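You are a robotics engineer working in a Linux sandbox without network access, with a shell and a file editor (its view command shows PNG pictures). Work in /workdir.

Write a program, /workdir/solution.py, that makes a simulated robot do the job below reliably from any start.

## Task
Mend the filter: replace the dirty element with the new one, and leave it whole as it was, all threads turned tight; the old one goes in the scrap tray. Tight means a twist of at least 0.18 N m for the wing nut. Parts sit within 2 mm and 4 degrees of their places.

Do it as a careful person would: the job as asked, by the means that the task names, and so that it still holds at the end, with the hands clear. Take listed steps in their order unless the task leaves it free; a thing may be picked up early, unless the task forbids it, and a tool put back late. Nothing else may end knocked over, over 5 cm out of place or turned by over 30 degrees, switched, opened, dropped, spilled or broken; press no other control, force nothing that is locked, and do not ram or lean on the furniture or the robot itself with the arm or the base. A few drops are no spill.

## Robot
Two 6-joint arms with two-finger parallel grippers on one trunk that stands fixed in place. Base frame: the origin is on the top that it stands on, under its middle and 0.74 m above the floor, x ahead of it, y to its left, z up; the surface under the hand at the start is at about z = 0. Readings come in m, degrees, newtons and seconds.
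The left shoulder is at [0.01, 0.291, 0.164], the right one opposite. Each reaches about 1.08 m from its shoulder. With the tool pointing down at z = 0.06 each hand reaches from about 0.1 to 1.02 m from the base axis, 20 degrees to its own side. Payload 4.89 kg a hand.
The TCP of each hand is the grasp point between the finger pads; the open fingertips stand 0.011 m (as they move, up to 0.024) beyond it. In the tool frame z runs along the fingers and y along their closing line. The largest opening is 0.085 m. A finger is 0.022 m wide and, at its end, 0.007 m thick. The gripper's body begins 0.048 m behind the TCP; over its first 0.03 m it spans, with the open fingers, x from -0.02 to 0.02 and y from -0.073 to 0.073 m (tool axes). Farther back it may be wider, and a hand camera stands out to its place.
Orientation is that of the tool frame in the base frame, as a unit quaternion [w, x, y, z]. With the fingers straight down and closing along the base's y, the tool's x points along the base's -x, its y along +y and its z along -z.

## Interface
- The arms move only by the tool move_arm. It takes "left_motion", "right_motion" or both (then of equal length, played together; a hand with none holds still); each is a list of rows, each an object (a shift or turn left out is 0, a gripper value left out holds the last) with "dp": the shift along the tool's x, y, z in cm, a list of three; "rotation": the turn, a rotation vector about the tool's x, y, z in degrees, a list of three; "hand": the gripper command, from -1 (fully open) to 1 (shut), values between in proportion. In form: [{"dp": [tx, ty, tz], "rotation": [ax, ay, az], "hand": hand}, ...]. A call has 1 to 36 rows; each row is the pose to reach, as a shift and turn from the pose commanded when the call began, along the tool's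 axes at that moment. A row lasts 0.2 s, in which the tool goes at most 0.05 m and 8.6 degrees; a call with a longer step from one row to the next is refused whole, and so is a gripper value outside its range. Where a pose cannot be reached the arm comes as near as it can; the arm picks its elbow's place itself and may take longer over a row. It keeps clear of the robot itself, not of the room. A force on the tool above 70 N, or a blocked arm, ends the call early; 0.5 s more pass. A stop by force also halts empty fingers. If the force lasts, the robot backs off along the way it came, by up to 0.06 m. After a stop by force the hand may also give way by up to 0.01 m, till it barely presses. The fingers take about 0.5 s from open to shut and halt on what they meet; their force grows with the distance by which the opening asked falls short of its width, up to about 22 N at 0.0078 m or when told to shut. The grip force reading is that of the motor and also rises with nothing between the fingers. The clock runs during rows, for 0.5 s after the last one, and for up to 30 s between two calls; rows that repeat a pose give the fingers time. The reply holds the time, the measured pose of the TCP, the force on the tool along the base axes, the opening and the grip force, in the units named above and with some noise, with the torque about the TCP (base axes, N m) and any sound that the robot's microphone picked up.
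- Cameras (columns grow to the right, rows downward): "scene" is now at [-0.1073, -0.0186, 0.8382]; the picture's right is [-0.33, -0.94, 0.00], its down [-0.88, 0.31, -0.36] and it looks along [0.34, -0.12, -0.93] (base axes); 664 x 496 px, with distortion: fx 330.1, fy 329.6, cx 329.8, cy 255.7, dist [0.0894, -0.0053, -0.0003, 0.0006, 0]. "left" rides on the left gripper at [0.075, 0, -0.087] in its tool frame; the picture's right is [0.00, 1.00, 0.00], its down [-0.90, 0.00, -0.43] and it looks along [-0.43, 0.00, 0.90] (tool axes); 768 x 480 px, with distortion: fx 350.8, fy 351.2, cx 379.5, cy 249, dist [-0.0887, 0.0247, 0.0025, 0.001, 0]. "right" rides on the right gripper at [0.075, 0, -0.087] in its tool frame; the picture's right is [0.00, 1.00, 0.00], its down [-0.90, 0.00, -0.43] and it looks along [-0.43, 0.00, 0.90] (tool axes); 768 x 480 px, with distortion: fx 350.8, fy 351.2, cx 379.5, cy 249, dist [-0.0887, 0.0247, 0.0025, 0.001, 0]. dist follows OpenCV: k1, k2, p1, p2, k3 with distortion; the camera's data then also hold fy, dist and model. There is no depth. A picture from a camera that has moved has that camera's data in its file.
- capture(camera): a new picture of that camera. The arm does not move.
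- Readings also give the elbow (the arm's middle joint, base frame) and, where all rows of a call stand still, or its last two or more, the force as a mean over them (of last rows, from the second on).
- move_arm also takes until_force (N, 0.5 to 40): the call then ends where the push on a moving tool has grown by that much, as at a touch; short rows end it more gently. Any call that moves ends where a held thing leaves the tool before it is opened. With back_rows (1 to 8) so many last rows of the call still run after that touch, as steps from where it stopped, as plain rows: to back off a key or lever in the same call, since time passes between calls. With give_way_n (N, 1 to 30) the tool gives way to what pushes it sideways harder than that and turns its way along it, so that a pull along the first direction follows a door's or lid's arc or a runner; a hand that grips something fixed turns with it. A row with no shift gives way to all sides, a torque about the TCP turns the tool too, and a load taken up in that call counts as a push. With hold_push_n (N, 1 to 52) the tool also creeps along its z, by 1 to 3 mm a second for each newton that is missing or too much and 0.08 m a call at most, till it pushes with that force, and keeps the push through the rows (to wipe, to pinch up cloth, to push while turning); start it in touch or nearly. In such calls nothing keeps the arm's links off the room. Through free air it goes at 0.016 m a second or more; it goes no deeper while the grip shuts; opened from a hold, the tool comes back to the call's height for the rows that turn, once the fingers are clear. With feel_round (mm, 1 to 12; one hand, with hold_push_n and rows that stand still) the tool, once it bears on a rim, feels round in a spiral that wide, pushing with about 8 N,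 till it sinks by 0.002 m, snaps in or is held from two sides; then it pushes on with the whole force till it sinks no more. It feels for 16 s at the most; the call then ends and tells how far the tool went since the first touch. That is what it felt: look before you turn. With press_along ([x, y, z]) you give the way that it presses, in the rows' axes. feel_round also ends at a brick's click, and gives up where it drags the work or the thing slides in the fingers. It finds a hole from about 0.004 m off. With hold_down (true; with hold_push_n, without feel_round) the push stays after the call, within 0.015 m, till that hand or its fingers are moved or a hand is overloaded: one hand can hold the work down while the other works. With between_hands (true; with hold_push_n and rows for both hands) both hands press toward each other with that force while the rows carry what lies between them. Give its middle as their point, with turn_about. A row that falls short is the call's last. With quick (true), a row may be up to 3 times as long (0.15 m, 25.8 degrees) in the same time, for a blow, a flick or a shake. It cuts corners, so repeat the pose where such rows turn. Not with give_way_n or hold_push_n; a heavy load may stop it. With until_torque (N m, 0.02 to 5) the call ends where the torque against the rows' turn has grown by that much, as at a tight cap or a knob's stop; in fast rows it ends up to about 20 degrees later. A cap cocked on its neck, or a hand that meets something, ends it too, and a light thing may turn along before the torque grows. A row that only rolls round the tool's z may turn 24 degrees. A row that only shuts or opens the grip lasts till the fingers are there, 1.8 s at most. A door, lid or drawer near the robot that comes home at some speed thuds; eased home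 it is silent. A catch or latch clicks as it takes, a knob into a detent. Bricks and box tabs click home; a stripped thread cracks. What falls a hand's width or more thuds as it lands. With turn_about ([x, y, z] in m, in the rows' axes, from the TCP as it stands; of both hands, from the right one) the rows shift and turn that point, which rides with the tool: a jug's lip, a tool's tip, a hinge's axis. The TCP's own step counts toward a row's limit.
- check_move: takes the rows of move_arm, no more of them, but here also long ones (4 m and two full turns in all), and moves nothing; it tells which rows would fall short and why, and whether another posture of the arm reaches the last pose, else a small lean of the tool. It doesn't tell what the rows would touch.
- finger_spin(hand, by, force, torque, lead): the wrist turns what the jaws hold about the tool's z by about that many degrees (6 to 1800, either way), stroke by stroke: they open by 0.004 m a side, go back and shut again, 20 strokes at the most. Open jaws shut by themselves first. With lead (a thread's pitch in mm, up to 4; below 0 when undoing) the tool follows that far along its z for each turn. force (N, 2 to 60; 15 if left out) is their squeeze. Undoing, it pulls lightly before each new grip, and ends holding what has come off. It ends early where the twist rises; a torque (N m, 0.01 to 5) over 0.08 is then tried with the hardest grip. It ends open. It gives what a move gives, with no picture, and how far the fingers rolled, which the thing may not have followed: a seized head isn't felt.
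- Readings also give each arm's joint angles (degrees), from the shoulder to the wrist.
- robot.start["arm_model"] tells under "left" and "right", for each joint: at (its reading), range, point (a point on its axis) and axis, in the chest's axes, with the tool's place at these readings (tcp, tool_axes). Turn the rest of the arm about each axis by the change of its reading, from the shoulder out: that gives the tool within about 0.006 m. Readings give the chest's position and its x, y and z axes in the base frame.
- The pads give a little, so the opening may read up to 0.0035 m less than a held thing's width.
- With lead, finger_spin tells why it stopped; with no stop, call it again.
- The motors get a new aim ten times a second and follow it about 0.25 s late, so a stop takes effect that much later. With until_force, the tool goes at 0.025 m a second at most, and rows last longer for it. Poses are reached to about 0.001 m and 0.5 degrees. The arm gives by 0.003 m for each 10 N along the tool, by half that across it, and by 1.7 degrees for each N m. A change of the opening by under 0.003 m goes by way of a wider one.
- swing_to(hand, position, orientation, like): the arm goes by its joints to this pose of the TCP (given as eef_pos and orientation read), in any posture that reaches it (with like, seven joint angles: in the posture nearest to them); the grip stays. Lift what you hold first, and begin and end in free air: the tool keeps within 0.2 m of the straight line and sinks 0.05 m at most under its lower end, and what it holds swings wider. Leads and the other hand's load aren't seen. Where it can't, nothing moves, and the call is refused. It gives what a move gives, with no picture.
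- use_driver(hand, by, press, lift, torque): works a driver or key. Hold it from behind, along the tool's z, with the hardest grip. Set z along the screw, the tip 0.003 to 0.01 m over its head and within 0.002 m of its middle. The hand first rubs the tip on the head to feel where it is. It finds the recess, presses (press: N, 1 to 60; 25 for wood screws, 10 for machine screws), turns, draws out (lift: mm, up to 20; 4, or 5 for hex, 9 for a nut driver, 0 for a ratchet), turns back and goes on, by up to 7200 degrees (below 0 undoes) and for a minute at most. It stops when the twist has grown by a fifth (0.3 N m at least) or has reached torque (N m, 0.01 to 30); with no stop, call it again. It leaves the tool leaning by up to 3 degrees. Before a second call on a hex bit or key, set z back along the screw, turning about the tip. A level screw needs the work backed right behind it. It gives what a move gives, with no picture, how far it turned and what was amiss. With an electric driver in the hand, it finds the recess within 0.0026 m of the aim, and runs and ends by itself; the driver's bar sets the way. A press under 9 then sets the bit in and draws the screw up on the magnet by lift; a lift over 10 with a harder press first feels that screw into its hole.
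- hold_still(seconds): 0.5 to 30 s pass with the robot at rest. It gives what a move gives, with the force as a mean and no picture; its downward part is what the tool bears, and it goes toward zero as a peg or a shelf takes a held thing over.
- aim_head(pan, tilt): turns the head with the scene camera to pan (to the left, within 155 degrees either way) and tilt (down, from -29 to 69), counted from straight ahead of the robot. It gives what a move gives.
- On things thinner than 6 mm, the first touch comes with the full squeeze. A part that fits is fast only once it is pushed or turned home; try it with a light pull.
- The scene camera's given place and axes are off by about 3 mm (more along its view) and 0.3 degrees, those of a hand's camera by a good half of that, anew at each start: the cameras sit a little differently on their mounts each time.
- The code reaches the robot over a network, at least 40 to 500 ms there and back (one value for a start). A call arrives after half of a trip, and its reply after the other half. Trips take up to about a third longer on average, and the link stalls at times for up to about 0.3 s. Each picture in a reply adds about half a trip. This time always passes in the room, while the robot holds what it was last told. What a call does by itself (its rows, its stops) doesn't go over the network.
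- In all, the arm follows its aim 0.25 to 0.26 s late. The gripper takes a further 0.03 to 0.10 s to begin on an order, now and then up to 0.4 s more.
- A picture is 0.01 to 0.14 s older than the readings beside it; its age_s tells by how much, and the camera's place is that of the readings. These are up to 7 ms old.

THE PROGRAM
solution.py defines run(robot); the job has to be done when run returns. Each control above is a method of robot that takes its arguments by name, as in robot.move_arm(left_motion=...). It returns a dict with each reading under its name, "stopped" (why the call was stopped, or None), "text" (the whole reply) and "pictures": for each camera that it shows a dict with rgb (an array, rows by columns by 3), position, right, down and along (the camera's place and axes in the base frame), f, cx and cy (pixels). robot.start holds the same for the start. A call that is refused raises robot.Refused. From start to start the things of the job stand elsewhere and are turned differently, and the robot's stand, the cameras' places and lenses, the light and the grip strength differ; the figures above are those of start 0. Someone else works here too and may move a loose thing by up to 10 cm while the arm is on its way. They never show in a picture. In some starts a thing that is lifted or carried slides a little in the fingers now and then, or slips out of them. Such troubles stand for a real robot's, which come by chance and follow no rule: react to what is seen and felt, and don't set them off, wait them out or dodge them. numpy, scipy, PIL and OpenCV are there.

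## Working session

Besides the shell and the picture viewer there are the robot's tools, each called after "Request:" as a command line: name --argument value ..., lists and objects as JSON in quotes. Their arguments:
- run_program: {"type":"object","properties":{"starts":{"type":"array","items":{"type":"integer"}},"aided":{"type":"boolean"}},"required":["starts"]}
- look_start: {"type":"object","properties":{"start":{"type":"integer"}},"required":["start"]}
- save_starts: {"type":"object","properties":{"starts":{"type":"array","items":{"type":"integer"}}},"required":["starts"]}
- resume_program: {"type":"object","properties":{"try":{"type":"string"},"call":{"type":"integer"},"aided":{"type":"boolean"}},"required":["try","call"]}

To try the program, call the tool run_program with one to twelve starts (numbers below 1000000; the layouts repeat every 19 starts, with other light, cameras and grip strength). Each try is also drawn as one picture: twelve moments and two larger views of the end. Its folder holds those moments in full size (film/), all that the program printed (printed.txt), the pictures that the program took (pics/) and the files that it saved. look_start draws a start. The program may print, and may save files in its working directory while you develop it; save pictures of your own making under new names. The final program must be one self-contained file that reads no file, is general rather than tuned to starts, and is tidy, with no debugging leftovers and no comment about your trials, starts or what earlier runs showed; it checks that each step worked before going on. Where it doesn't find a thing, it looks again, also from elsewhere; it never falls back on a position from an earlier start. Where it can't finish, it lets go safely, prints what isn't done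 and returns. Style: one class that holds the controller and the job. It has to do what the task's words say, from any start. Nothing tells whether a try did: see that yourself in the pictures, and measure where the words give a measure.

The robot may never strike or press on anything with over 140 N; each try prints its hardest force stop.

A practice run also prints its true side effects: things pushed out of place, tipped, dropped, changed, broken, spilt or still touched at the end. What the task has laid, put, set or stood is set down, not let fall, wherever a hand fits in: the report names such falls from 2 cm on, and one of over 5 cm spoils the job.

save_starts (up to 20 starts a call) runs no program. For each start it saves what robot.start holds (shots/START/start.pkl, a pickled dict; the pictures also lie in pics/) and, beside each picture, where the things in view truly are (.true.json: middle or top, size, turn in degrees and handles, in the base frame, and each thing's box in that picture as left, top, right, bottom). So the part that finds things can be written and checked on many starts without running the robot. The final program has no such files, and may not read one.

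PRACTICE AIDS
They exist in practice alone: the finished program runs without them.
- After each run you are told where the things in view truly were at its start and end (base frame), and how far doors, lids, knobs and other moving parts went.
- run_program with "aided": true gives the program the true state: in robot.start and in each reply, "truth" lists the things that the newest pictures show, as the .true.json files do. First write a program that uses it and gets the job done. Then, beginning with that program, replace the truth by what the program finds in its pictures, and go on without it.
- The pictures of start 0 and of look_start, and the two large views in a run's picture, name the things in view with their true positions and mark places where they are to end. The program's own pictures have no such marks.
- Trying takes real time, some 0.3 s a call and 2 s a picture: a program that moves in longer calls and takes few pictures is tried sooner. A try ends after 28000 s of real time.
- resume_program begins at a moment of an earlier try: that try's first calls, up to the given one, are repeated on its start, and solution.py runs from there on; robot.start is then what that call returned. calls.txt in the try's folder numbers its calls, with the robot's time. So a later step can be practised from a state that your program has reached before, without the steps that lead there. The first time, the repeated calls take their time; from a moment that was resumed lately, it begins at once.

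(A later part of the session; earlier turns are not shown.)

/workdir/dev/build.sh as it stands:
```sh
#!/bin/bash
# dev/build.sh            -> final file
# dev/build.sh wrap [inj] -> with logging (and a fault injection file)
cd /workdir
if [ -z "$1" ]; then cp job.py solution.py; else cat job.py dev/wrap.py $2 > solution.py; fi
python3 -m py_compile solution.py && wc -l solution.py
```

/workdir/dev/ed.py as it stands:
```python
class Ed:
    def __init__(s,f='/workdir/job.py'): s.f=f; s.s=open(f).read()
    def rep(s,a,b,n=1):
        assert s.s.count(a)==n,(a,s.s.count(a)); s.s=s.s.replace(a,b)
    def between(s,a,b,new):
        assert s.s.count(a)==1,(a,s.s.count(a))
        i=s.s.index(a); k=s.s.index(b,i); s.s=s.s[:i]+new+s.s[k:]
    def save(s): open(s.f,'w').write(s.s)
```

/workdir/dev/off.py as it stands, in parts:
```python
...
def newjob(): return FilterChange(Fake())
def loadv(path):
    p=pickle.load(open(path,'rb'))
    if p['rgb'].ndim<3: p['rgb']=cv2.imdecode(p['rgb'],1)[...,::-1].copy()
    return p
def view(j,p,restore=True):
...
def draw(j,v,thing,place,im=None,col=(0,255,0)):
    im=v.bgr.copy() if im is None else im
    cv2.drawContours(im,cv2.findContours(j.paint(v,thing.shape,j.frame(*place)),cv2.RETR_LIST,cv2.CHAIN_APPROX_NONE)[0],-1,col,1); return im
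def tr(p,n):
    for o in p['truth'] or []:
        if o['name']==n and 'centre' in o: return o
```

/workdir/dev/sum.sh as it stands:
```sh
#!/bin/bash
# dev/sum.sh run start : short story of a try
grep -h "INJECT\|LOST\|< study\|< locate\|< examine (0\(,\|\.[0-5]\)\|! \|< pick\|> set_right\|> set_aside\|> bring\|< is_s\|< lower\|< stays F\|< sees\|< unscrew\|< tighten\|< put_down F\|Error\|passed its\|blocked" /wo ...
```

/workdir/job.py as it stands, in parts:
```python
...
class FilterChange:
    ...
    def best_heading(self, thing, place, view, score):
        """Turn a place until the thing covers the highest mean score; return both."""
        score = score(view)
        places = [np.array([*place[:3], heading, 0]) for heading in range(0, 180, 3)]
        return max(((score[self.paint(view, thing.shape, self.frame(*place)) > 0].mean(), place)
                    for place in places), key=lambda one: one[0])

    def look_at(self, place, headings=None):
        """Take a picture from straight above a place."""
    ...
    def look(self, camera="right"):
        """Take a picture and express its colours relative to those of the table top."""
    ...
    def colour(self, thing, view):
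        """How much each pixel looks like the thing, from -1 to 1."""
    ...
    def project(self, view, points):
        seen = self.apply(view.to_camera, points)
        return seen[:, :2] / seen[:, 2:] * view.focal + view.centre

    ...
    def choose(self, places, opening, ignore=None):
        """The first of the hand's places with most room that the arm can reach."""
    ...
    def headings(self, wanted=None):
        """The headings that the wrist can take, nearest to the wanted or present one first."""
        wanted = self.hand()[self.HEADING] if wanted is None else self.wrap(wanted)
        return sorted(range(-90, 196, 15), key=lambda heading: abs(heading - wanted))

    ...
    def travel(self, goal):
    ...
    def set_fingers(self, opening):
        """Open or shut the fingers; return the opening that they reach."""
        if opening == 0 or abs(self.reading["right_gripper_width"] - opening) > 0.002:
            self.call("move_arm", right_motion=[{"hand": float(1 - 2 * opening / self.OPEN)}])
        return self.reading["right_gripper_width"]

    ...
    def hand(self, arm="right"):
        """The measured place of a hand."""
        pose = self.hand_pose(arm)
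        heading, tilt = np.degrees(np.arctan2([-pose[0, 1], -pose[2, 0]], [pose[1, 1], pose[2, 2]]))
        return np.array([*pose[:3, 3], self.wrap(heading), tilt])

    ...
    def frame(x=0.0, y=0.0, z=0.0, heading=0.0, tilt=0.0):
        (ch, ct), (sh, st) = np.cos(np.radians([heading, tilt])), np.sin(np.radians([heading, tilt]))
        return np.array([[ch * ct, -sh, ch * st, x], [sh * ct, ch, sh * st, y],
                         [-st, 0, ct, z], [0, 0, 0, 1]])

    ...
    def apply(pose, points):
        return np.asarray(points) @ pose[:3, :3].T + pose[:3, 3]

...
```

Request:
run_program --starts '[0,1,2,3,4,7,9,10,12,13,14,15]' --aided true

```text
start 0: the program ran to its end; ended at 80 s after 54 calls; force stops 0; side effects: none; picture: runs/013_start0/film.png
truly, at the start (base frame, m): new element middle [0.136, 0.101, 0.023], turned 9.0 degrees; filter bowl middle [0.185, 0.0, 0.06], turned -90.0 degrees; wing nut middle [0.185, 0.0, 0.101], turned -90.0 degrees; scrap tray top [0.109, -0.164, 0.004], turned -56.0 degrees; leaflet middle [0.42, 0.047, 0.133], turned -107.0 degrees
truly, at the end (base frame, m): new element middle [0.136, 0.101, 0.023], turned 9.0 degrees; filter bowl middle [0.185, 0.0, 0.06], turned -90.0 degrees; wing nut middle [0.185, 0.0, 0.101], turned -90.0 degrees; scrap tray top [0.109, -0.164, 0.004], turned -56.0 degrees
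Stopped: the wing nut is not in sight. Not done: take the wing nut off, take the bowl off, scrap the old element, fit the new element, fit the bowl, tighten the wing nut, check the result.
{'locate:wing nut': 1} pics 16

start 1: the program ran to its end; ended at 67 s after 78 calls; force stops 0; side effects: none; picture: runs/013_start1/film.png
truly, at the start (base frame, m): new element middle [0.31, 0.202, 0.023], turned 136.0 degrees; filter bowl middle [0.185, 0.1, 0.06], turned -90.0 degrees; wing nut middle [0.185, 0.1, 0.101], turned -90.0 degrees; scrap tray top [0.186, -0.133, 0.004], turned -53.0 degrees; leaflet middle [0.491, 0.103, 0.133], turned -87.0 degrees
truly, at the end (base frame, m): new element middle [0.31, 0.202, 0.023], turned 136.0 degrees; filter bowl middle [0.185, 0.1, 0.06], turned -90.0 degrees; wing nut middle [0.185, 0.1, 0.101], turned -90.0 degrees; scrap tray top [0.186, -0.133, 0.004], turned -53.0 degrees
Stopped: the wing nut is not in sight. Not done: take the wing nut off, take the bowl off, scrap the old element, fit the new element, fit the bowl, tighten the wing nut, check the result.
{'locate:wing nut': 1} pics 18

start 2: the program ran to its end; ended at 90 s after 58 calls; force stops 0; side effects: none; picture: runs/013_start2/film.png
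truly, at the start (base frame, m): new element middle [0.159, 0.215, 0.023], turned 64.0 degrees; filter bowl middle [0.235, 0.05, 0.06], turned -90.0 degrees; wing nut middle [0.235, 0.05, 0.101], turned -90.0 degrees; scrap tray top [0.202, -0.136, 0.004], turned -83.0 degrees; leaflet middle [0.516, -0.054, 0.133], turned -97.0 degrees
truly, at the end (base frame, m): new element middle [0.159, 0.215, 0.023], turned 64.0 degrees; filter bowl middle [0.235, 0.05, 0.06], turned -90.0 degrees; wing nut middle [0.235, 0.05, 0.101], turned -90.0 degrees; scrap tray top [0.202, -0.136, 0.004], turned -83.0 degrees; leaflet middle [0.516, -0.054, 0.133], turned -97.0 degrees
Stopped: the wing nut is not in sight. Not done: take the wing nut off, take the bowl off, scrap the old element, fit the new element, fit the bowl, tighten the wing nut, check the result.
{'locate:wing nut': 1} pics 18

start 3: the program ran to its end; ended at 76 s after 53 calls; force stops 0; side effects: none; picture: runs/013_start3/film.png
truly, at the start (base frame, m): new element middle [0.217, 0.259, 0.023], turned 114.0 degrees; filter bowl middle [0.235, 0.1, 0.06], turned -90.0 degrees; wing nut middle [0.235, 0.1, 0.101], turned -90.0 degrees; scrap tray top [0.224, -0.038, 0.004], turned -74.0 degrees; leaflet middle [0.525, 0.072, 0.133], turned -86.0 degrees; scrap tray middle [0.224, -0.038, 0.013], turned -74.0 degrees
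truly, at the end (base frame, m): new element middle [0.217, 0.259, 0.023], turned 114.0 degrees; filter bowl middle [0.235, 0.1, 0.06], turned -90.0 degrees; wing nut middle [0.235, 0.1, 0.101], turned -90.0 degrees; scrap tray top [0.224, -0.038, 0.004], turned -74.0 degrees
Stopped: the wing nut is not in sight. Not done: take the wing nut off, take the bowl off, scrap the old element, fit the new element, fit the bowl, tighten the wing nut, check the result.
{'locate:wing nut': 1} pics 15

start 4: the program ran to its end; ended at 72 s after 59 calls; force stops 0; side effects: none; picture: runs/013_start4/film.png
truly, at the start (base frame, m): new element middle [0.091, 0.14, 0.023], turned 59.0 degrees; filter bowl middle [0.185, 0.1, 0.06], turned -90.0 degrees; wing nut middle [0.185, 0.1, 0.101], turned -90.0 degrees; scrap tray top [0.326, -0.099, 0.004], turned -80.0 degrees; leaflet middle [0.413, 0.223, 0.133], turned -103.0 degrees; scrap tray middle [0.326, -0.099, 0.013], turned -80.0 degrees
truly, at the end (base frame, m): new element middle [0.091, 0.14, 0.023], turned 59.0 degrees; filter bowl middle [0.185, 0.1, 0.06], turned -90.0 degrees; wing nut middle [0.185, 0.1, 0.101], turned -90.0 degrees; scrap tray top [0.326, -0.099, 0.004], turned -80.0 degrees
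Stopped: the wing nut is not in sight. Not done: take the wing nut off, take the bowl off, scrap the old element, fit the new element, fit the bowl, tighten the wing nut, check the result.
{'locate:wing nut': 1} pics 18

start 7: the program ran to its end; ended at 90 s after 68 calls; force stops 0; side effects: none; picture: runs/013_start7/film.png
truly, at the start (base frame, m): new element middle [0.163, 0.23, 0.023], turned -46.0 degrees; filter bowl middle [0.235, 0.05, 0.06], turned -90.0 degrees; wing nut middle [0.235, 0.05, 0.101], turned -90.0 degrees; scrap tray top [0.206, -0.136, 0.004], turned -121.0 degrees; leaflet middle [0.5, 0.004, 0.133], turned -75.0 degrees; scrap tray middle [0.206, -0.136, 0.013], turned -121.0 degrees
truly, at the end (base frame, m): new element middle [0.163, 0.23, 0.023], turned -46.0 degrees; filter bowl middle [0.235, 0.05, 0.06], turned -90.0 degrees; wing nut middle [0.235, 0.05, 0.101], turned -90.0 degrees; scrap tray top [0.206, -0.136, 0.004], turned -121.0 degrees
Stopped: the wing nut is not in sight. Not done: take the wing nut off, take the bowl off, scrap the old element, fit the new element, fit the bowl, tighten the wing nut, check the result.
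{'locate:wing nut': 1} pics 22

start 9: the program ran to its end; ended at 78 s after 64 calls; force stops 0; side effects: none; picture: runs/013_start9/film.png
truly, at the start (base frame, m): new element middle [0.339, 0.033, 0.023], turned 4.0 degrees; filter bowl middle [0.235, 0.0, 0.06], turned -90.0 degrees; wing nut middle [0.235, 0.0, 0.101], turned -90.0 degrees; scrap tray top [0.276, -0.129, 0.004], turned -78.0 degrees; leaflet middle [0.546, 0.029, 0.133], turned -76.0 degrees
truly, at the end (base frame, m): new element middle [0.339, 0.033, 0.023], turned 4.0 degrees; filter bowl middle [0.235, 0.0, 0.06], turned -90.0 degrees; wing nut middle [0.235, 0.0, 0.101], turned -90.0 degrees; scrap tray top [0.276, -0.129, 0.004], turned -78.0 degrees
Stopped: the wing nut is not in sight. Not done: take the wing nut off, take the bowl off, scrap the old element, fit the new element, fit the bowl, tighten the wing nut, check the result.
{'locate:wing nut': 1} pics 20

start 10: the program ran to its end; ended at 86 s after 70 calls; force stops 0; side effects: none; picture: runs/013_start10/film.png
truly, at the start (base frame, m): new element middle [0.113, 0.194, 0.023], turned -175.0 degrees; filter bowl middle [0.235, 0.1, 0.06], turned -90.0 degrees; wing nut middle [0.235, 0.1, 0.101], turned -90.0 degrees; scrap tray top [0.203, -0.04, 0.004], turned -100.0 degrees; leaflet middle [0.411, 0.227, 0.133], turned -83.0 degrees; scrap tray middle [0.203, -0.04, 0.013], turned -100.0 degrees
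truly, at the end (base frame, m): new element middle [0.113, 0.194, 0.023], turned -175.0 degrees; filter bowl middle [0.235, 0.1, 0.06], turned -90.0 degrees; wing nut middle [0.235, 0.1, 0.101], turned -90.0 degrees; scrap tray top [0.203, -0.04, 0.004], turned -100.0 degrees
Stopped: the wing nut is not in sight. Not done: take the wing nut off, take the bowl off, scrap the old element, fit the new element, fit the bowl, tighten the wing nut, check the result.
{'locate:wing nut': 1} pics 22

start 12: the program ran to its end; ended at 67 s after 53 calls; force stops 0; side effects: none; picture: runs/013_start12/film.png
truly, at the start (base frame, m): new element middle [0.098, 0.125, 0.023], turned 69.0 degrees; filter bowl middle [0.135, 0.0, 0.06], turned -90.0 degrees; wing nut middle [0.135, 0.0, 0.101], turned -90.0 degrees; scrap tray top [0.099, -0.152, 0.004], turned -113.0 degrees; leaflet middle [0.423, -0.112, 0.133], turned -75.0 degrees
truly, at the end (base frame, m): new element middle [0.098, 0.125, 0.023], turned 69.0 degrees; filter bowl middle [0.135, 0.0, 0.06], turned -90.0 degrees; wing nut middle [0.135, 0.0, 0.101], turned -90.0 degrees; scrap tray top [0.099, -0.152, 0.004], turned -113.0 degrees; leaflet middle [0.423, -0.112, 0.133], turned -75.0 degrees
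Stopped: the wing nut is not in sight. Not done: take the wing nut off, take the bowl off, scrap the old element, fit the new element, fit the bowl, tighten the wing nut, check the result.
{'locate:wing nut': 1} pics 17

start 13: the program ran to its end; ended at 58 s after 48 calls; force stops 0; side effects: none; picture: runs/013_start13/film.png
truly, at the start (base frame, m): new element middle [0.217, 0.258, 0.023], turned 115.0 degrees; filter bowl middle [0.185, 0.1, 0.06], turned -90.0 degrees; wing nut middle [0.185, 0.1, 0.101], turned -90.0 degrees; scrap tray top [0.159, -0.117, 0.004], turned -120.0 degrees; leaflet middle [0.483, 0.116, 0.133], turned -110.0 degrees; scrap tray middle [0.159, -0.117, 0.013], turned -120.0 degrees
truly, at the end (base frame, m): new element middle [0.217, 0.258, 0.023], turned 115.0 degrees; filter bowl middle [0.185, 0.1, 0.06], turned -90.0 degrees; wing nut middle [0.185, 0.1, 0.101], turned -90.0 degrees; scrap tray top [0.159, -0.117, 0.004], turned -120.0 degrees
Stopped: the wing nut is not in sight. Not done: take the wing nut off, take the bowl off, scrap the old element, fit the new element, fit the bowl, tighten the wing nut, check the result.
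{'locate:wing nut': 1} pics 15

start 14: the program ran to its end; ended at 68 s after 56 calls; force stops 0; side effects: none; picture: runs/013_start14/film.png
truly, at the start (base frame, m): new element middle [0.277, 0.167, 0.023], turned -150.0 degrees; filter bowl middle [0.185, 0.0, 0.06], turned -90.0 degrees; wing nut middle [0.185, 0.0, 0.101], turned -90.0 degrees; scrap tray top [0.217, -0.158, 0.004], turned -77.0 degrees; leaflet middle [0.474, -0.085, 0.133], turned -80.0 degrees; scrap tray middle [0.217, -0.158, 0.013], turned -77.0 degrees
truly, at the end (base frame, m): new element middle [0.277, 0.167, 0.023], turned -150.0 degrees; filter bowl middle [0.185, 0.0, 0.06], turned -90.0 degrees; wing nut middle [0.185, 0.0, 0.101], turned -90.0 degrees; scrap tray top [0.217, -0.158, 0.004], turned -77.0 degrees; leaflet middle [0.474, -0.085, 0.133], turned -80.0 degrees
Stopped: the wing nut is not in sight. Not done: take the wing nut off, take the bowl off, scrap the old element, fit the new element, fit the bowl, tighten the wing nut, check the result.
{'locate:wing nut': 1} pics 17

start 15: the program ran to its end; ended at 64 s after 72 calls; force stops 0; side effects: none; picture: runs/013_start15/film.png
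truly, at the start (base frame, m): new element middle [0.343, 0.133, 0.023], turned -96.0 degrees; filter bowl middle [0.235, 0.1, 0.06], turned -90.0 degrees; wing nut middle [0.235, 0.1, 0.101], turned -90.0 degrees; scrap tray top [0.28, -0.033, 0.004], turned -68.0 degrees; leaflet middle [0.565, 0.046, 0.133], turned -85.0 degrees; scrap tray middle [0.28, -0.033, 0.013], turned -68.0 degrees
truly, at the end (base frame, m): new element middle [0.343, 0.133, 0.023], turned -96.0 degrees; filter bowl middle [0.235, 0.1, 0.06], turned -90.0 degrees; wing nut middle [0.235, 0.1, 0.101], turned -90.0 degrees; scrap tray top [0.28, -0.033, 0.004], turned -68.0 degrees
Stopped: the wing nut is not in sight. Not done: take the wing nut off, take the bowl off, scrap the old element, fit the new element, fit the bowl, tighten the wing nut, check the result.
{'locate:wing nut': 1} pics 16
```

```bash
cd /workdir && cat > dev/t8.py <<'EOF'
from off import *
ims=[]
fs=['runs/013_start%d/v006.pkl'%s for s in (0,1,2,3,4,12)]+['runs/010_start3/v006.pkl','runs/010_start3/v019.pkl']+['runs/011_start0/v007.pkl','runs/011_start3/v007.pkl','runs/011_start13/v007.pkl','runs/011_start1/v007.pkl']
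for f in fs:
    j=newjob(); p=loadv(f); v=view(j,p); n=tr(p,'wing nut')
    z=n['centre'][2] if n and n['centre'][2]>0.09 else 0.109
    pl=np.array([*j.base.place[:2],z,0,0])
    r=[j.best_heading(j.nut,pl,v,lambda v:v.blue<t) for t in (0.3,0.4)]
    print(f,n and n['centre'],[(round(c,2),p[3]) for c,p in r], round(j.hand()[3]))
    u=j.project(v,pl[None,:3])[0]; a=cv2.getRectSubPix(draw(j,v,j.nut,r[0][1]),(160,160),(float(u[0]),float(u[1])))
    b=cv2.getRectSubPix(cv2.applyColorMap(np.uint8(np.clip(v.blue,0,1)*255),cv2.COLORMAP_JET),(160,160),(float(u[0]),float(u[1])))
    ims.append(np.vstack([a,b]))
cv2.imwrite('tmp/a.png',np.hstack(ims))
EOF
python3 dev/t8.py | sed 's/np.float64//g'
```

```text
runs/013_start0/v006.pkl [0.185, 0.0, 0.101] [((0.59), (90.0)), ((0.66), (90.0))] 0
runs/013_start1/v006.pkl [0.185, 0.1, 0.101] [((0.65), (90.0)), ((0.71), (90.0))] 0
runs/013_start2/v006.pkl [0.235, 0.05, 0.101] [((0.64), (90.0)), ((0.7), (90.0))] 0
runs/013_start3/v006.pkl [0.235, 0.1, 0.101] [((0.64), (90.0)), ((0.7), (90.0))] 0
runs/013_start4/v006.pkl [0.185, 0.1, 0.101] [((0.65), (90.0)), ((0.71), (93.0))] 0
runs/013_start12/v006.pkl [0.135, 0.0, 0.101] [((0.63), (90.0)), ((0.68), (90.0))] 0
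runs/010_start3/v006.pkl [0.235, 0.1, 0.109] [((0.82), (42.0)), ((0.9), (42.0))] 135
runs/010_start3/v019.pkl [0.235, 0.1, 0.109] [((0.82), (36.0)), ((0.88), (36.0))] -45
runs/011_start0/v007.pkl [0.185, 0.0, 0.109] [((0.78), (42.0)), ((0.84), (42.0))] 135
runs/011_start3/v007.pkl [0.235, 0.1, 0.109] [((0.84), (39.0)), ((0.91), (39.0))] 135
runs/011_start13/v007.pkl [0.302, 0.151, 0.011] [((0.33), (66.0)), ((0.35), (66.0))] 135
runs/011_start1/v007.pkl [0.179, 0.239, 0.011] [((0.31), (60.0)), ((0.34), (60.0))] 135
```

View /workdir/tmp/a.png

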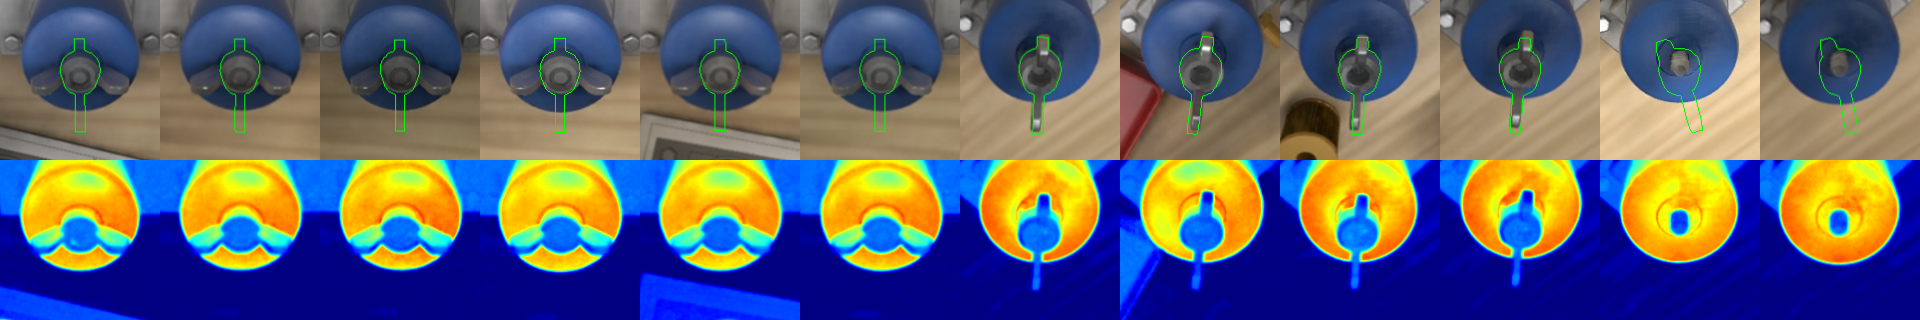

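```bash
cd /workdir && cat > tmp/p.py <<'EOF'
import sys; sys.path.insert(0,'/workdir/dev')
from ed import Ed
e=Ed(); rep,between=e.rep,e.between
between('    def look_at(self, place','    def look_from_head','''    def look_at(self, place, headings=None, beyond=0.0):
        """Take a picture with the hand over a place, or so far beyond it."""
        if not self.held:
            self.set_fingers(self.OPEN)
        height = self.CRUISE if self.held else self.LOOK
        self.travel(self.choose([
            np.array([*self.apply(self.frame(*place[:2], height, heading), (beyond, 0, 0)), heading, 0])
            for heading in headings or self.headings(0)], self.OPEN))
        return self.look()

''')
rep('''        cover, place = self.best_heading(nut, place, self.look_at(place), lambda view: view.blue < 0.3)
        if cover > 0.65:
            nut.place, nut.astray = place, False
        return cover > 0.65
''','''        view = self.look_at(place, self.headings(), beyond=0.065)
        cover, place = self.best_heading(nut, place, view, view.blue < 0.4)
        if cover > 0.5:
            nut.place, nut.astray = place, False
        return cover > 0.5
''')
rep('''        self.base.place = self.best_heading(self.base, self.base.place, self.look(),
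                                            lambda view: self.colour(self.nut, view))[1]
''','''        view = self.look()
        _, self.base.place = self.best_heading(self.base, self.base.place, view,
                                               self.colour(self.nut, view))
''')
rep('''        score = score(view)
''','')
e.save()
EOF
python3 tmp/p.py; dev/build.sh wrap dev/inj_topple.py
```

```text
1057 solution.py
```

Request:
run_program --starts '[0,1,2,4]' --aided true

```text
start 0: the program ran to its end; ended at 468 s after 289 calls; force stops 0; side effects: none; picture: runs/014_start0/film.png
truly, at the start (base frame, m): new element middle [0.136, 0.101, 0.023], turned 9.0 degrees; filter bowl middle [0.185, 0.0, 0.06], turned -90.0 degrees; wing nut middle [0.185, 0.0, 0.101], turned -90.0 degrees; scrap tray top [0.109, -0.164, 0.004], turned -56.0 degrees; leaflet middle [0.42, 0.047, 0.133], turned -107.0 degrees
truly, at the end (base frame, m): new element middle [0.136, 0.101, 0.023], turned 9.0 degrees; filter bowl middle [0.185, 0.0, 0.06], turned -90.0 degrees; wing nut middle [0.215, 0.14, 0.007], turned -1.0 degrees; scrap tray top [0.109, -0.164, 0.004], turned -56.0 degrees; leaflet middle [0.42, 0.047, 0.133], turned -107.0 degrees
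inj wing nut; Stopped: the wing nut could not be put in its place. Not done: take the wing nut off, take the bowl off, scrap the old element, fit the new element, fit the bowl, tighten the wing nut, check the result.
{'LOST:wing nut': 1, 'study:wing nut': 7, 'pick:wing nut': 6} pics 40

start 1: the program ran to its end; ended at 577 s after 431 calls; force stops 0; side effects: none; picture: runs/014_start1/film.png
truly, at the start (base frame, m): new element middle [0.31, 0.202, 0.023], turned 136.0 degrees; filter bowl middle [0.185, 0.1, 0.06], turned -90.0 degrees; wing nut middle [0.185, 0.1, 0.101], turned -90.0 degrees; scrap tray top [0.186, -0.133, 0.004], turned -53.0 degrees; leaflet middle [0.491, 0.103, 0.133], turned -87.0 degrees
truly, at the end (base frame, m): new element middle [0.185, 0.1, 0.059], turned 137.0 degrees; filter bowl middle [0.184, 0.1, 0.06], turned -90.0 degrees; wing nut middle [0.185, 0.1, 0.101], turned -80.0 degrees; dirty element middle [0.183, -0.129, 0.027], turned -150.0 degrees; scrap tray top [0.186, -0.133, 0.004], turned -53.0 degrees; leaflet middle [0.491, 0.103, 0.133], turned -87.0 degrees
inj wing nut; inj old element; The filter is mended.
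{'LOST:wing nut': 1, 'study:wing nut': 1, 'LOST:old element': 1, 'is_seated:old element': 1} pics 35

start 2: the program ran to its end; ended at 801 s after 504 calls; force stops 0; side effects: none; picture: runs/014_start2/film.png
truly, at the start (base frame, m): new element middle [0.159, 0.215, 0.023], turned 64.0 degrees; filter bowl middle [0.235, 0.05, 0.06], turned -90.0 degrees; wing nut middle [0.235, 0.05, 0.101], turned -90.0 degrees; scrap tray top [0.202, -0.136, 0.004], turned -83.0 degrees; leaflet middle [0.516, -0.054, 0.133], turned -97.0 degrees
truly, at the end (base frame, m): filter bowl middle [0.234, 0.05, 0.06], turned -91.0 degrees; wing nut middle [0.235, 0.05, 0.101], turned 95.0 degrees; dirty element middle [0.201, -0.134, 0.027], turned -147.0 degrees; scrap tray top [0.201, -0.136, 0.004], turned -83.0 degrees; leaflet middle [0.516, -0.054, 0.133], turned -97.0 degrees; scrap tray middle [0.201, -0.136, 0.013], turned -83.0 degrees
inj old element; inj new element; The filter is mended.
{'LOST:old element': 1, 'is_seated:old element': 1, 'LOST:new element': 1, 'lower_over_stud:new element': 1, 'is_seated:new element': 2, 'study:new element': 2} pics 40

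start 4: the program ran to its end; ended at 768 s after 532 calls; force stops 0; side effects: none; picture: runs/014_start4/film.png
truly, at the start (base frame, m): new element middle [0.091, 0.14, 0.023], turned 59.0 degrees; filter bowl middle [0.185, 0.1, 0.06], turned -90.0 degrees; wing nut middle [0.185, 0.1, 0.101], turned -90.0 degrees; scrap tray top [0.326, -0.099, 0.004], turned -80.0 degrees; leaflet middle [0.413, 0.223, 0.133], turned -103.0 degrees; scrap tray middle [0.326, -0.099, 0.013], turned -80.0 degrees
truly, at the end (base frame, m): filter bowl middle [0.184, 0.1, 0.06], turned -91.0 degrees; wing nut middle [0.185, 0.1, 0.101], turned -91.0 degrees; dirty element middle [0.329, -0.094, 0.027], turned -131.0 degrees; scrap tray top [0.326, -0.099, 0.004], turned -80.0 degrees; leaflet middle [0.414, 0.223, 0.133], turned -103.0 degrees
inj old element; inj new element; The filter is mended.
{'LOST:old element': 1, 'is_seated:old element': 1, 'LOST:new element': 1, 'lower_over_stud:new element': 1, 'is_seated:new element': 3, 'study:new element': 3} pics 45
```

```bash
cd /workdir && for s in 2 4; do dev/sum.sh 014 $s | sed -n '/INJECT topple new/,/bring bowl/p'; echo; done; grep -v "fit \|check" runs/014_start0/log.txt | sed -n '/INJECT/,$p' | sed 's/new\[[^;]*;//; s/scrap\[[^;]*;//; s/filter\[[^;]*;//' | cut -c1-150 | sed -n '12,62p'; grep -h "best_heading" runs/014*/log.txt | grep "<"
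```

```text
   INJECT topple new element
   LOST new element
  < lower_over_stud False
  < is_seated False
    < study (0.9384,[0.1976 0.2152 0.0225 37 90]) cpu1.6
  < locate True cpu2.1 [0.1976 0.2152 0.0225 37 90]
  > set_right new element
   < pick True
   > set_aside new element 360.1 60
  < is_seated False
    < study (0.9473,[0.2354 0.2129 0.0225 0 0])
  < locate True cpu1.6 [0.2354 0.2129 0.0225 0 0]
  < pick True
  < lower_over_stud True
  < is_seated True
> bring bowl g

   INJECT topple new element
   LOST new element
  < lower_over_stud False
  < is_seated False
    < study (0.9339,[0.0932 0.1169 0.0225 91 90])
  < locate True cpu1.7 [0.0932 0.1169 0.0225 91 90]
  > set_right new element
   < pick True
   > set_aside new element 270.1 0.3358
  < is_seated False
    < study (0.9186,[0.2670 0.3014 0.0225 104 90])
  < locate True cpu1.7 [0.2670 0.3014 0.0225 104 90]
  > set_right new element
   < pick True
   > set_aside new element 180.2 -30
  < is_seated False
    < study (0.8228,[0.2575 0.2812 0.0225 0 0]) cpu1.8
  < locate True cpu2.0 [0.2575 0.2812 0.0225 0 0]
  < pick True
  < lower_over_stud True
  < is_seated True
> bring bowl g

   . #109 move t197.1 [0.2023 0.0634 0.1458 75 -0] w0.0852 f0 F[-0.2, 0.5, 0.7] Tz0.02   
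   PIC 7 right   wing[0.231, 0.054, 0.011] y71 t180; 
   > best_heading wing nut [0.1850 0.0001 0.1092 0 0] <obj> <arr>
   < best_heading (0.1175,[0.1850 0.0001 0.1092 168 0])
  < sees_nut_on_stud False
  > locate wing nut
   > examine wing nut [0.2517 0.1084 0.0112 220 0]
    . #112 move t201.0 [0.2540 0.1083 0.1453 0 0] w0.0852 f0 F[1.1, -0.2, -1.0] Tz0.01   
    . #113 move t202.3 [0.2514 0.1080 0.1454 -0 -0] w0.0852 f0 F[0.3, 0.5, -0.3] Tz0.03   
    PIC 8 right   wing[0.231, 0.054, 0.011] y71 t180; 
    . #116 move t204.9 [0.2341 0.0501 0.1439 0 -0] w0.0852 f0 F[0.1, -0.2, 1.5] Tz0.01   
    PIC 9 right   wing[0.231, 0.054, 0.011] y71 t180; 
    > study wing nut <obj> [0.2352 0.0542 0.0112 -43 0]
     . #119 move t209.5 [0.2353 0.0529 0.1442 94 -0] w0.0852 f0 F[-0.2, 0.5, 0.0] Tz0.02   
     . #120 move t212.7 [0.2354 0.0537 0.1448 180 0] w0.0852 f0 F[0.4, -0.2, -0.1] Tz0.00   
     PIC 10 right   wing[0.231, 0.054, 0.011] y71 t180; 
    < study (0.6566,[0.2200 0.0494 0.0090 110 90]) cpu1.6
   < examine (0.6566,[0.2200 0.0494 0.0090 110 90]) cpu2.4
  < locate True cpu2.4 [0.2200 0.0494 0.0090 110 90]
  > set_right wing nut
   > pick wing nut <9> 0.0185 0.048
    . #123 move t216.2 [0.2354 0.0537 0.1447 180 0] w0.0681 f0 F[0.6, -0.2, 1.3] Tz0.01   
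    . #124 move t220.2 [0.2141 0.0634 0.1466 110 45] w0.0681 f0 F[0.1, 0.3, 0.2] Tz-0.02   
    . #125 move t221.9 [0.2139 0.0644 0.0495 110 45] w0.0681 f0 F[1.0, 0.3, 0.3] Tz-0.01   
    > stays wing nut
     PIC 11 right   wing[0.231, 0.054, 0.011] y71 t180; 
    < stays True
    . #127 move t223.6 [0.2155 0.0634 0.0517 110 45] w0.0681 f0 F[-0.7, 0.5, 0.6] Tz0.00   
    . #128 move t224.9 [0.2148 0.0650 0.0505 110 45] w0.0681 f0 F[0.0, -1.0, -0.5] Tz0.02   
    . #129 move t227.0 [0.2151 0.0636 0.0345 110 45] w0.0681 f0 F[1.1, 0.9, 0.2] Tz0.03 {'until_force': 5} stopped in row 6 (right hand): the force on
    . #130 move t228.2 [0.2151 0.0635 0.0499 109 45] w0.0681 f0 F[0.5, 0.3, 0.8] Tz0.00   
   < pick False
  < set_right None
 < fetch False cpu2.9
 > fetch wing nut
  > sees_nut_on_stud 
   . #131 move t229.4 [0.2152 0.0635 0.0498 109 45] w0.0851 f0 F[0.1, 0.0, -0.3] Tz-0.02   
   . #133 move t231.4 [0.2146 0.0643 0.1439 110 45] w0.0851 f0 F[0.0, 0.0, -0.1] Tz0.00   
   . #134 move t233.9 [0.1674 0.0630 0.1468 105 -0] w0.0851 f0 F[-0.3, 0.1, -0.4] Tz0.03   
   PIC 12 right   wing[0.231, 0.054, 0.011] y71 t180; 
   > best_heading wing nut [0.1850 0.0001 0.1092 0 0] <obj> <arr>
   < best_heading (0.124,[0.1850 0.0001 0.1092 9 0])
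  < sees_nut_on_stud False
  > locate wing nut
   > examine wing nut [0.2200 0.0494 0.0090 110 90]
    . #137 move t238.7 [0.2206 0.0489 0.1450 0 -0] w0.0851 f0 F[0.2, -1.0, 0.4] Tz0.01   
    PIC 13 right   wing[0.231, 0.054, 0.011] y71 t180; 
    > study wing nut <obj> [0.2357 0.0538 0.0112 -47 0]
     . #140 move t243.2 [0.2284 0.0515 0.1452 94 -0] w0.0851 f0 F[-0.3, 0.0, -0.7] Tz0.01   
     . #141 move t246.4 [0.2369 0.0532 0.1450 180 0] w0.0851 f0 F[-0.5, 0.1, 0.4] Tz-0.02   
     PIC 14 right   wing[0.231, 0.054, 0.011] y71 t180; 
  > best_heading filter base [0.1849 0.0010 0.0030 0 0] <obj> <arr>
  < best_heading (0.9391,[0.1849 0.0010 0.0030 0 0])
   > best_heading wing nut [0.1849 0.0010 0.1012 0 0] <obj> <arr>
   < best_heading (0.9426,[0.1849 0.0010 0.1012 0 0])
   > best_heading wing nut [0.1850 0.0001 0.1092 0 0] <obj> <arr>
   < best_heading (0.1175,[0.1850 0.0001 0.1092 168 0])
   > best_heading wing nut [0.1850 0.0001 0.1092 0 0] <obj> <arr>
   < best_heading (0.124,[0.1850 0.0001 0.1092 9 0])
   > best_heading wing nut [0.1850 0.0001 0.1092 0 0] <obj> <arr>
   < best_heading (0.1182,[0.1850 0.0001 0.1092 15 0])
   > best_heading wing nut [0.1850 0.0001 0.1092 0 0] <obj> <arr>
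   < best_heading (0.1178,[0.1850 0.0001 0.1092 108 0])
   > best_heading wing nut [0.1850 0.0001 0.1092 0 0] <obj> <arr>
   < best_heading (0.1343,[0.1850 0.0001 0.1092 90 0])
   > best_heading wing nut [0.1850 0.0001 0.1092 0 0] <obj> <arr>
   < best_heading (0.1332,[0.1850 0.0001 0.1092 66 0])
   > best_heading wing nut [0.1850 0.0001 0.1092 0 0] <obj> <arr>
   < best_heading (0.1264,[0.1850 0.0001 0.1092 69 0])
  > best_heading filter base [0.1843 0.1012 0.0030 0 0] <obj> <arr>
  < best_heading (0.9582,[0.1843 0.1012 0.0030 0 0])
   > best_heading wing nut [0.1843 0.1012 0.1012 0 0] <obj> <arr>
   < best_heading (0.9103,[0.1843 0.1012 0.1012 0 0])
   > best_heading wing nut [0.1850 0.1001 0.1092 0 0] <obj> <arr>
   < best_heading (0.143,[0.1850 0.1001 0.1092 108 0])
  > best_heading filter base [0.2343 0.0491 0.0030 0 0] <obj> <arr>
  < best_heading (0.9622,[0.2343 0.0491 0.0030 0 0])
   > best_heading wing nut [0.2343 0.0491 0.1012 0 0] <obj> <arr>
   < best_heading (0.8756,[0.2343 0.0491 0.1012 177 0])
  > best_heading filter base [0.1859 0.0987 0.0030 0 0] <obj> <arr>
  < best_heading (0.9523,[0.1859 0.0987 0.0030 0 0])
   > best_heading wing nut [0.1859 0.0987 0.1012 0 0] <obj> <arr>
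   < best_heading (0.9104,[0.1859 0.0987 0.1012 0 0])
```

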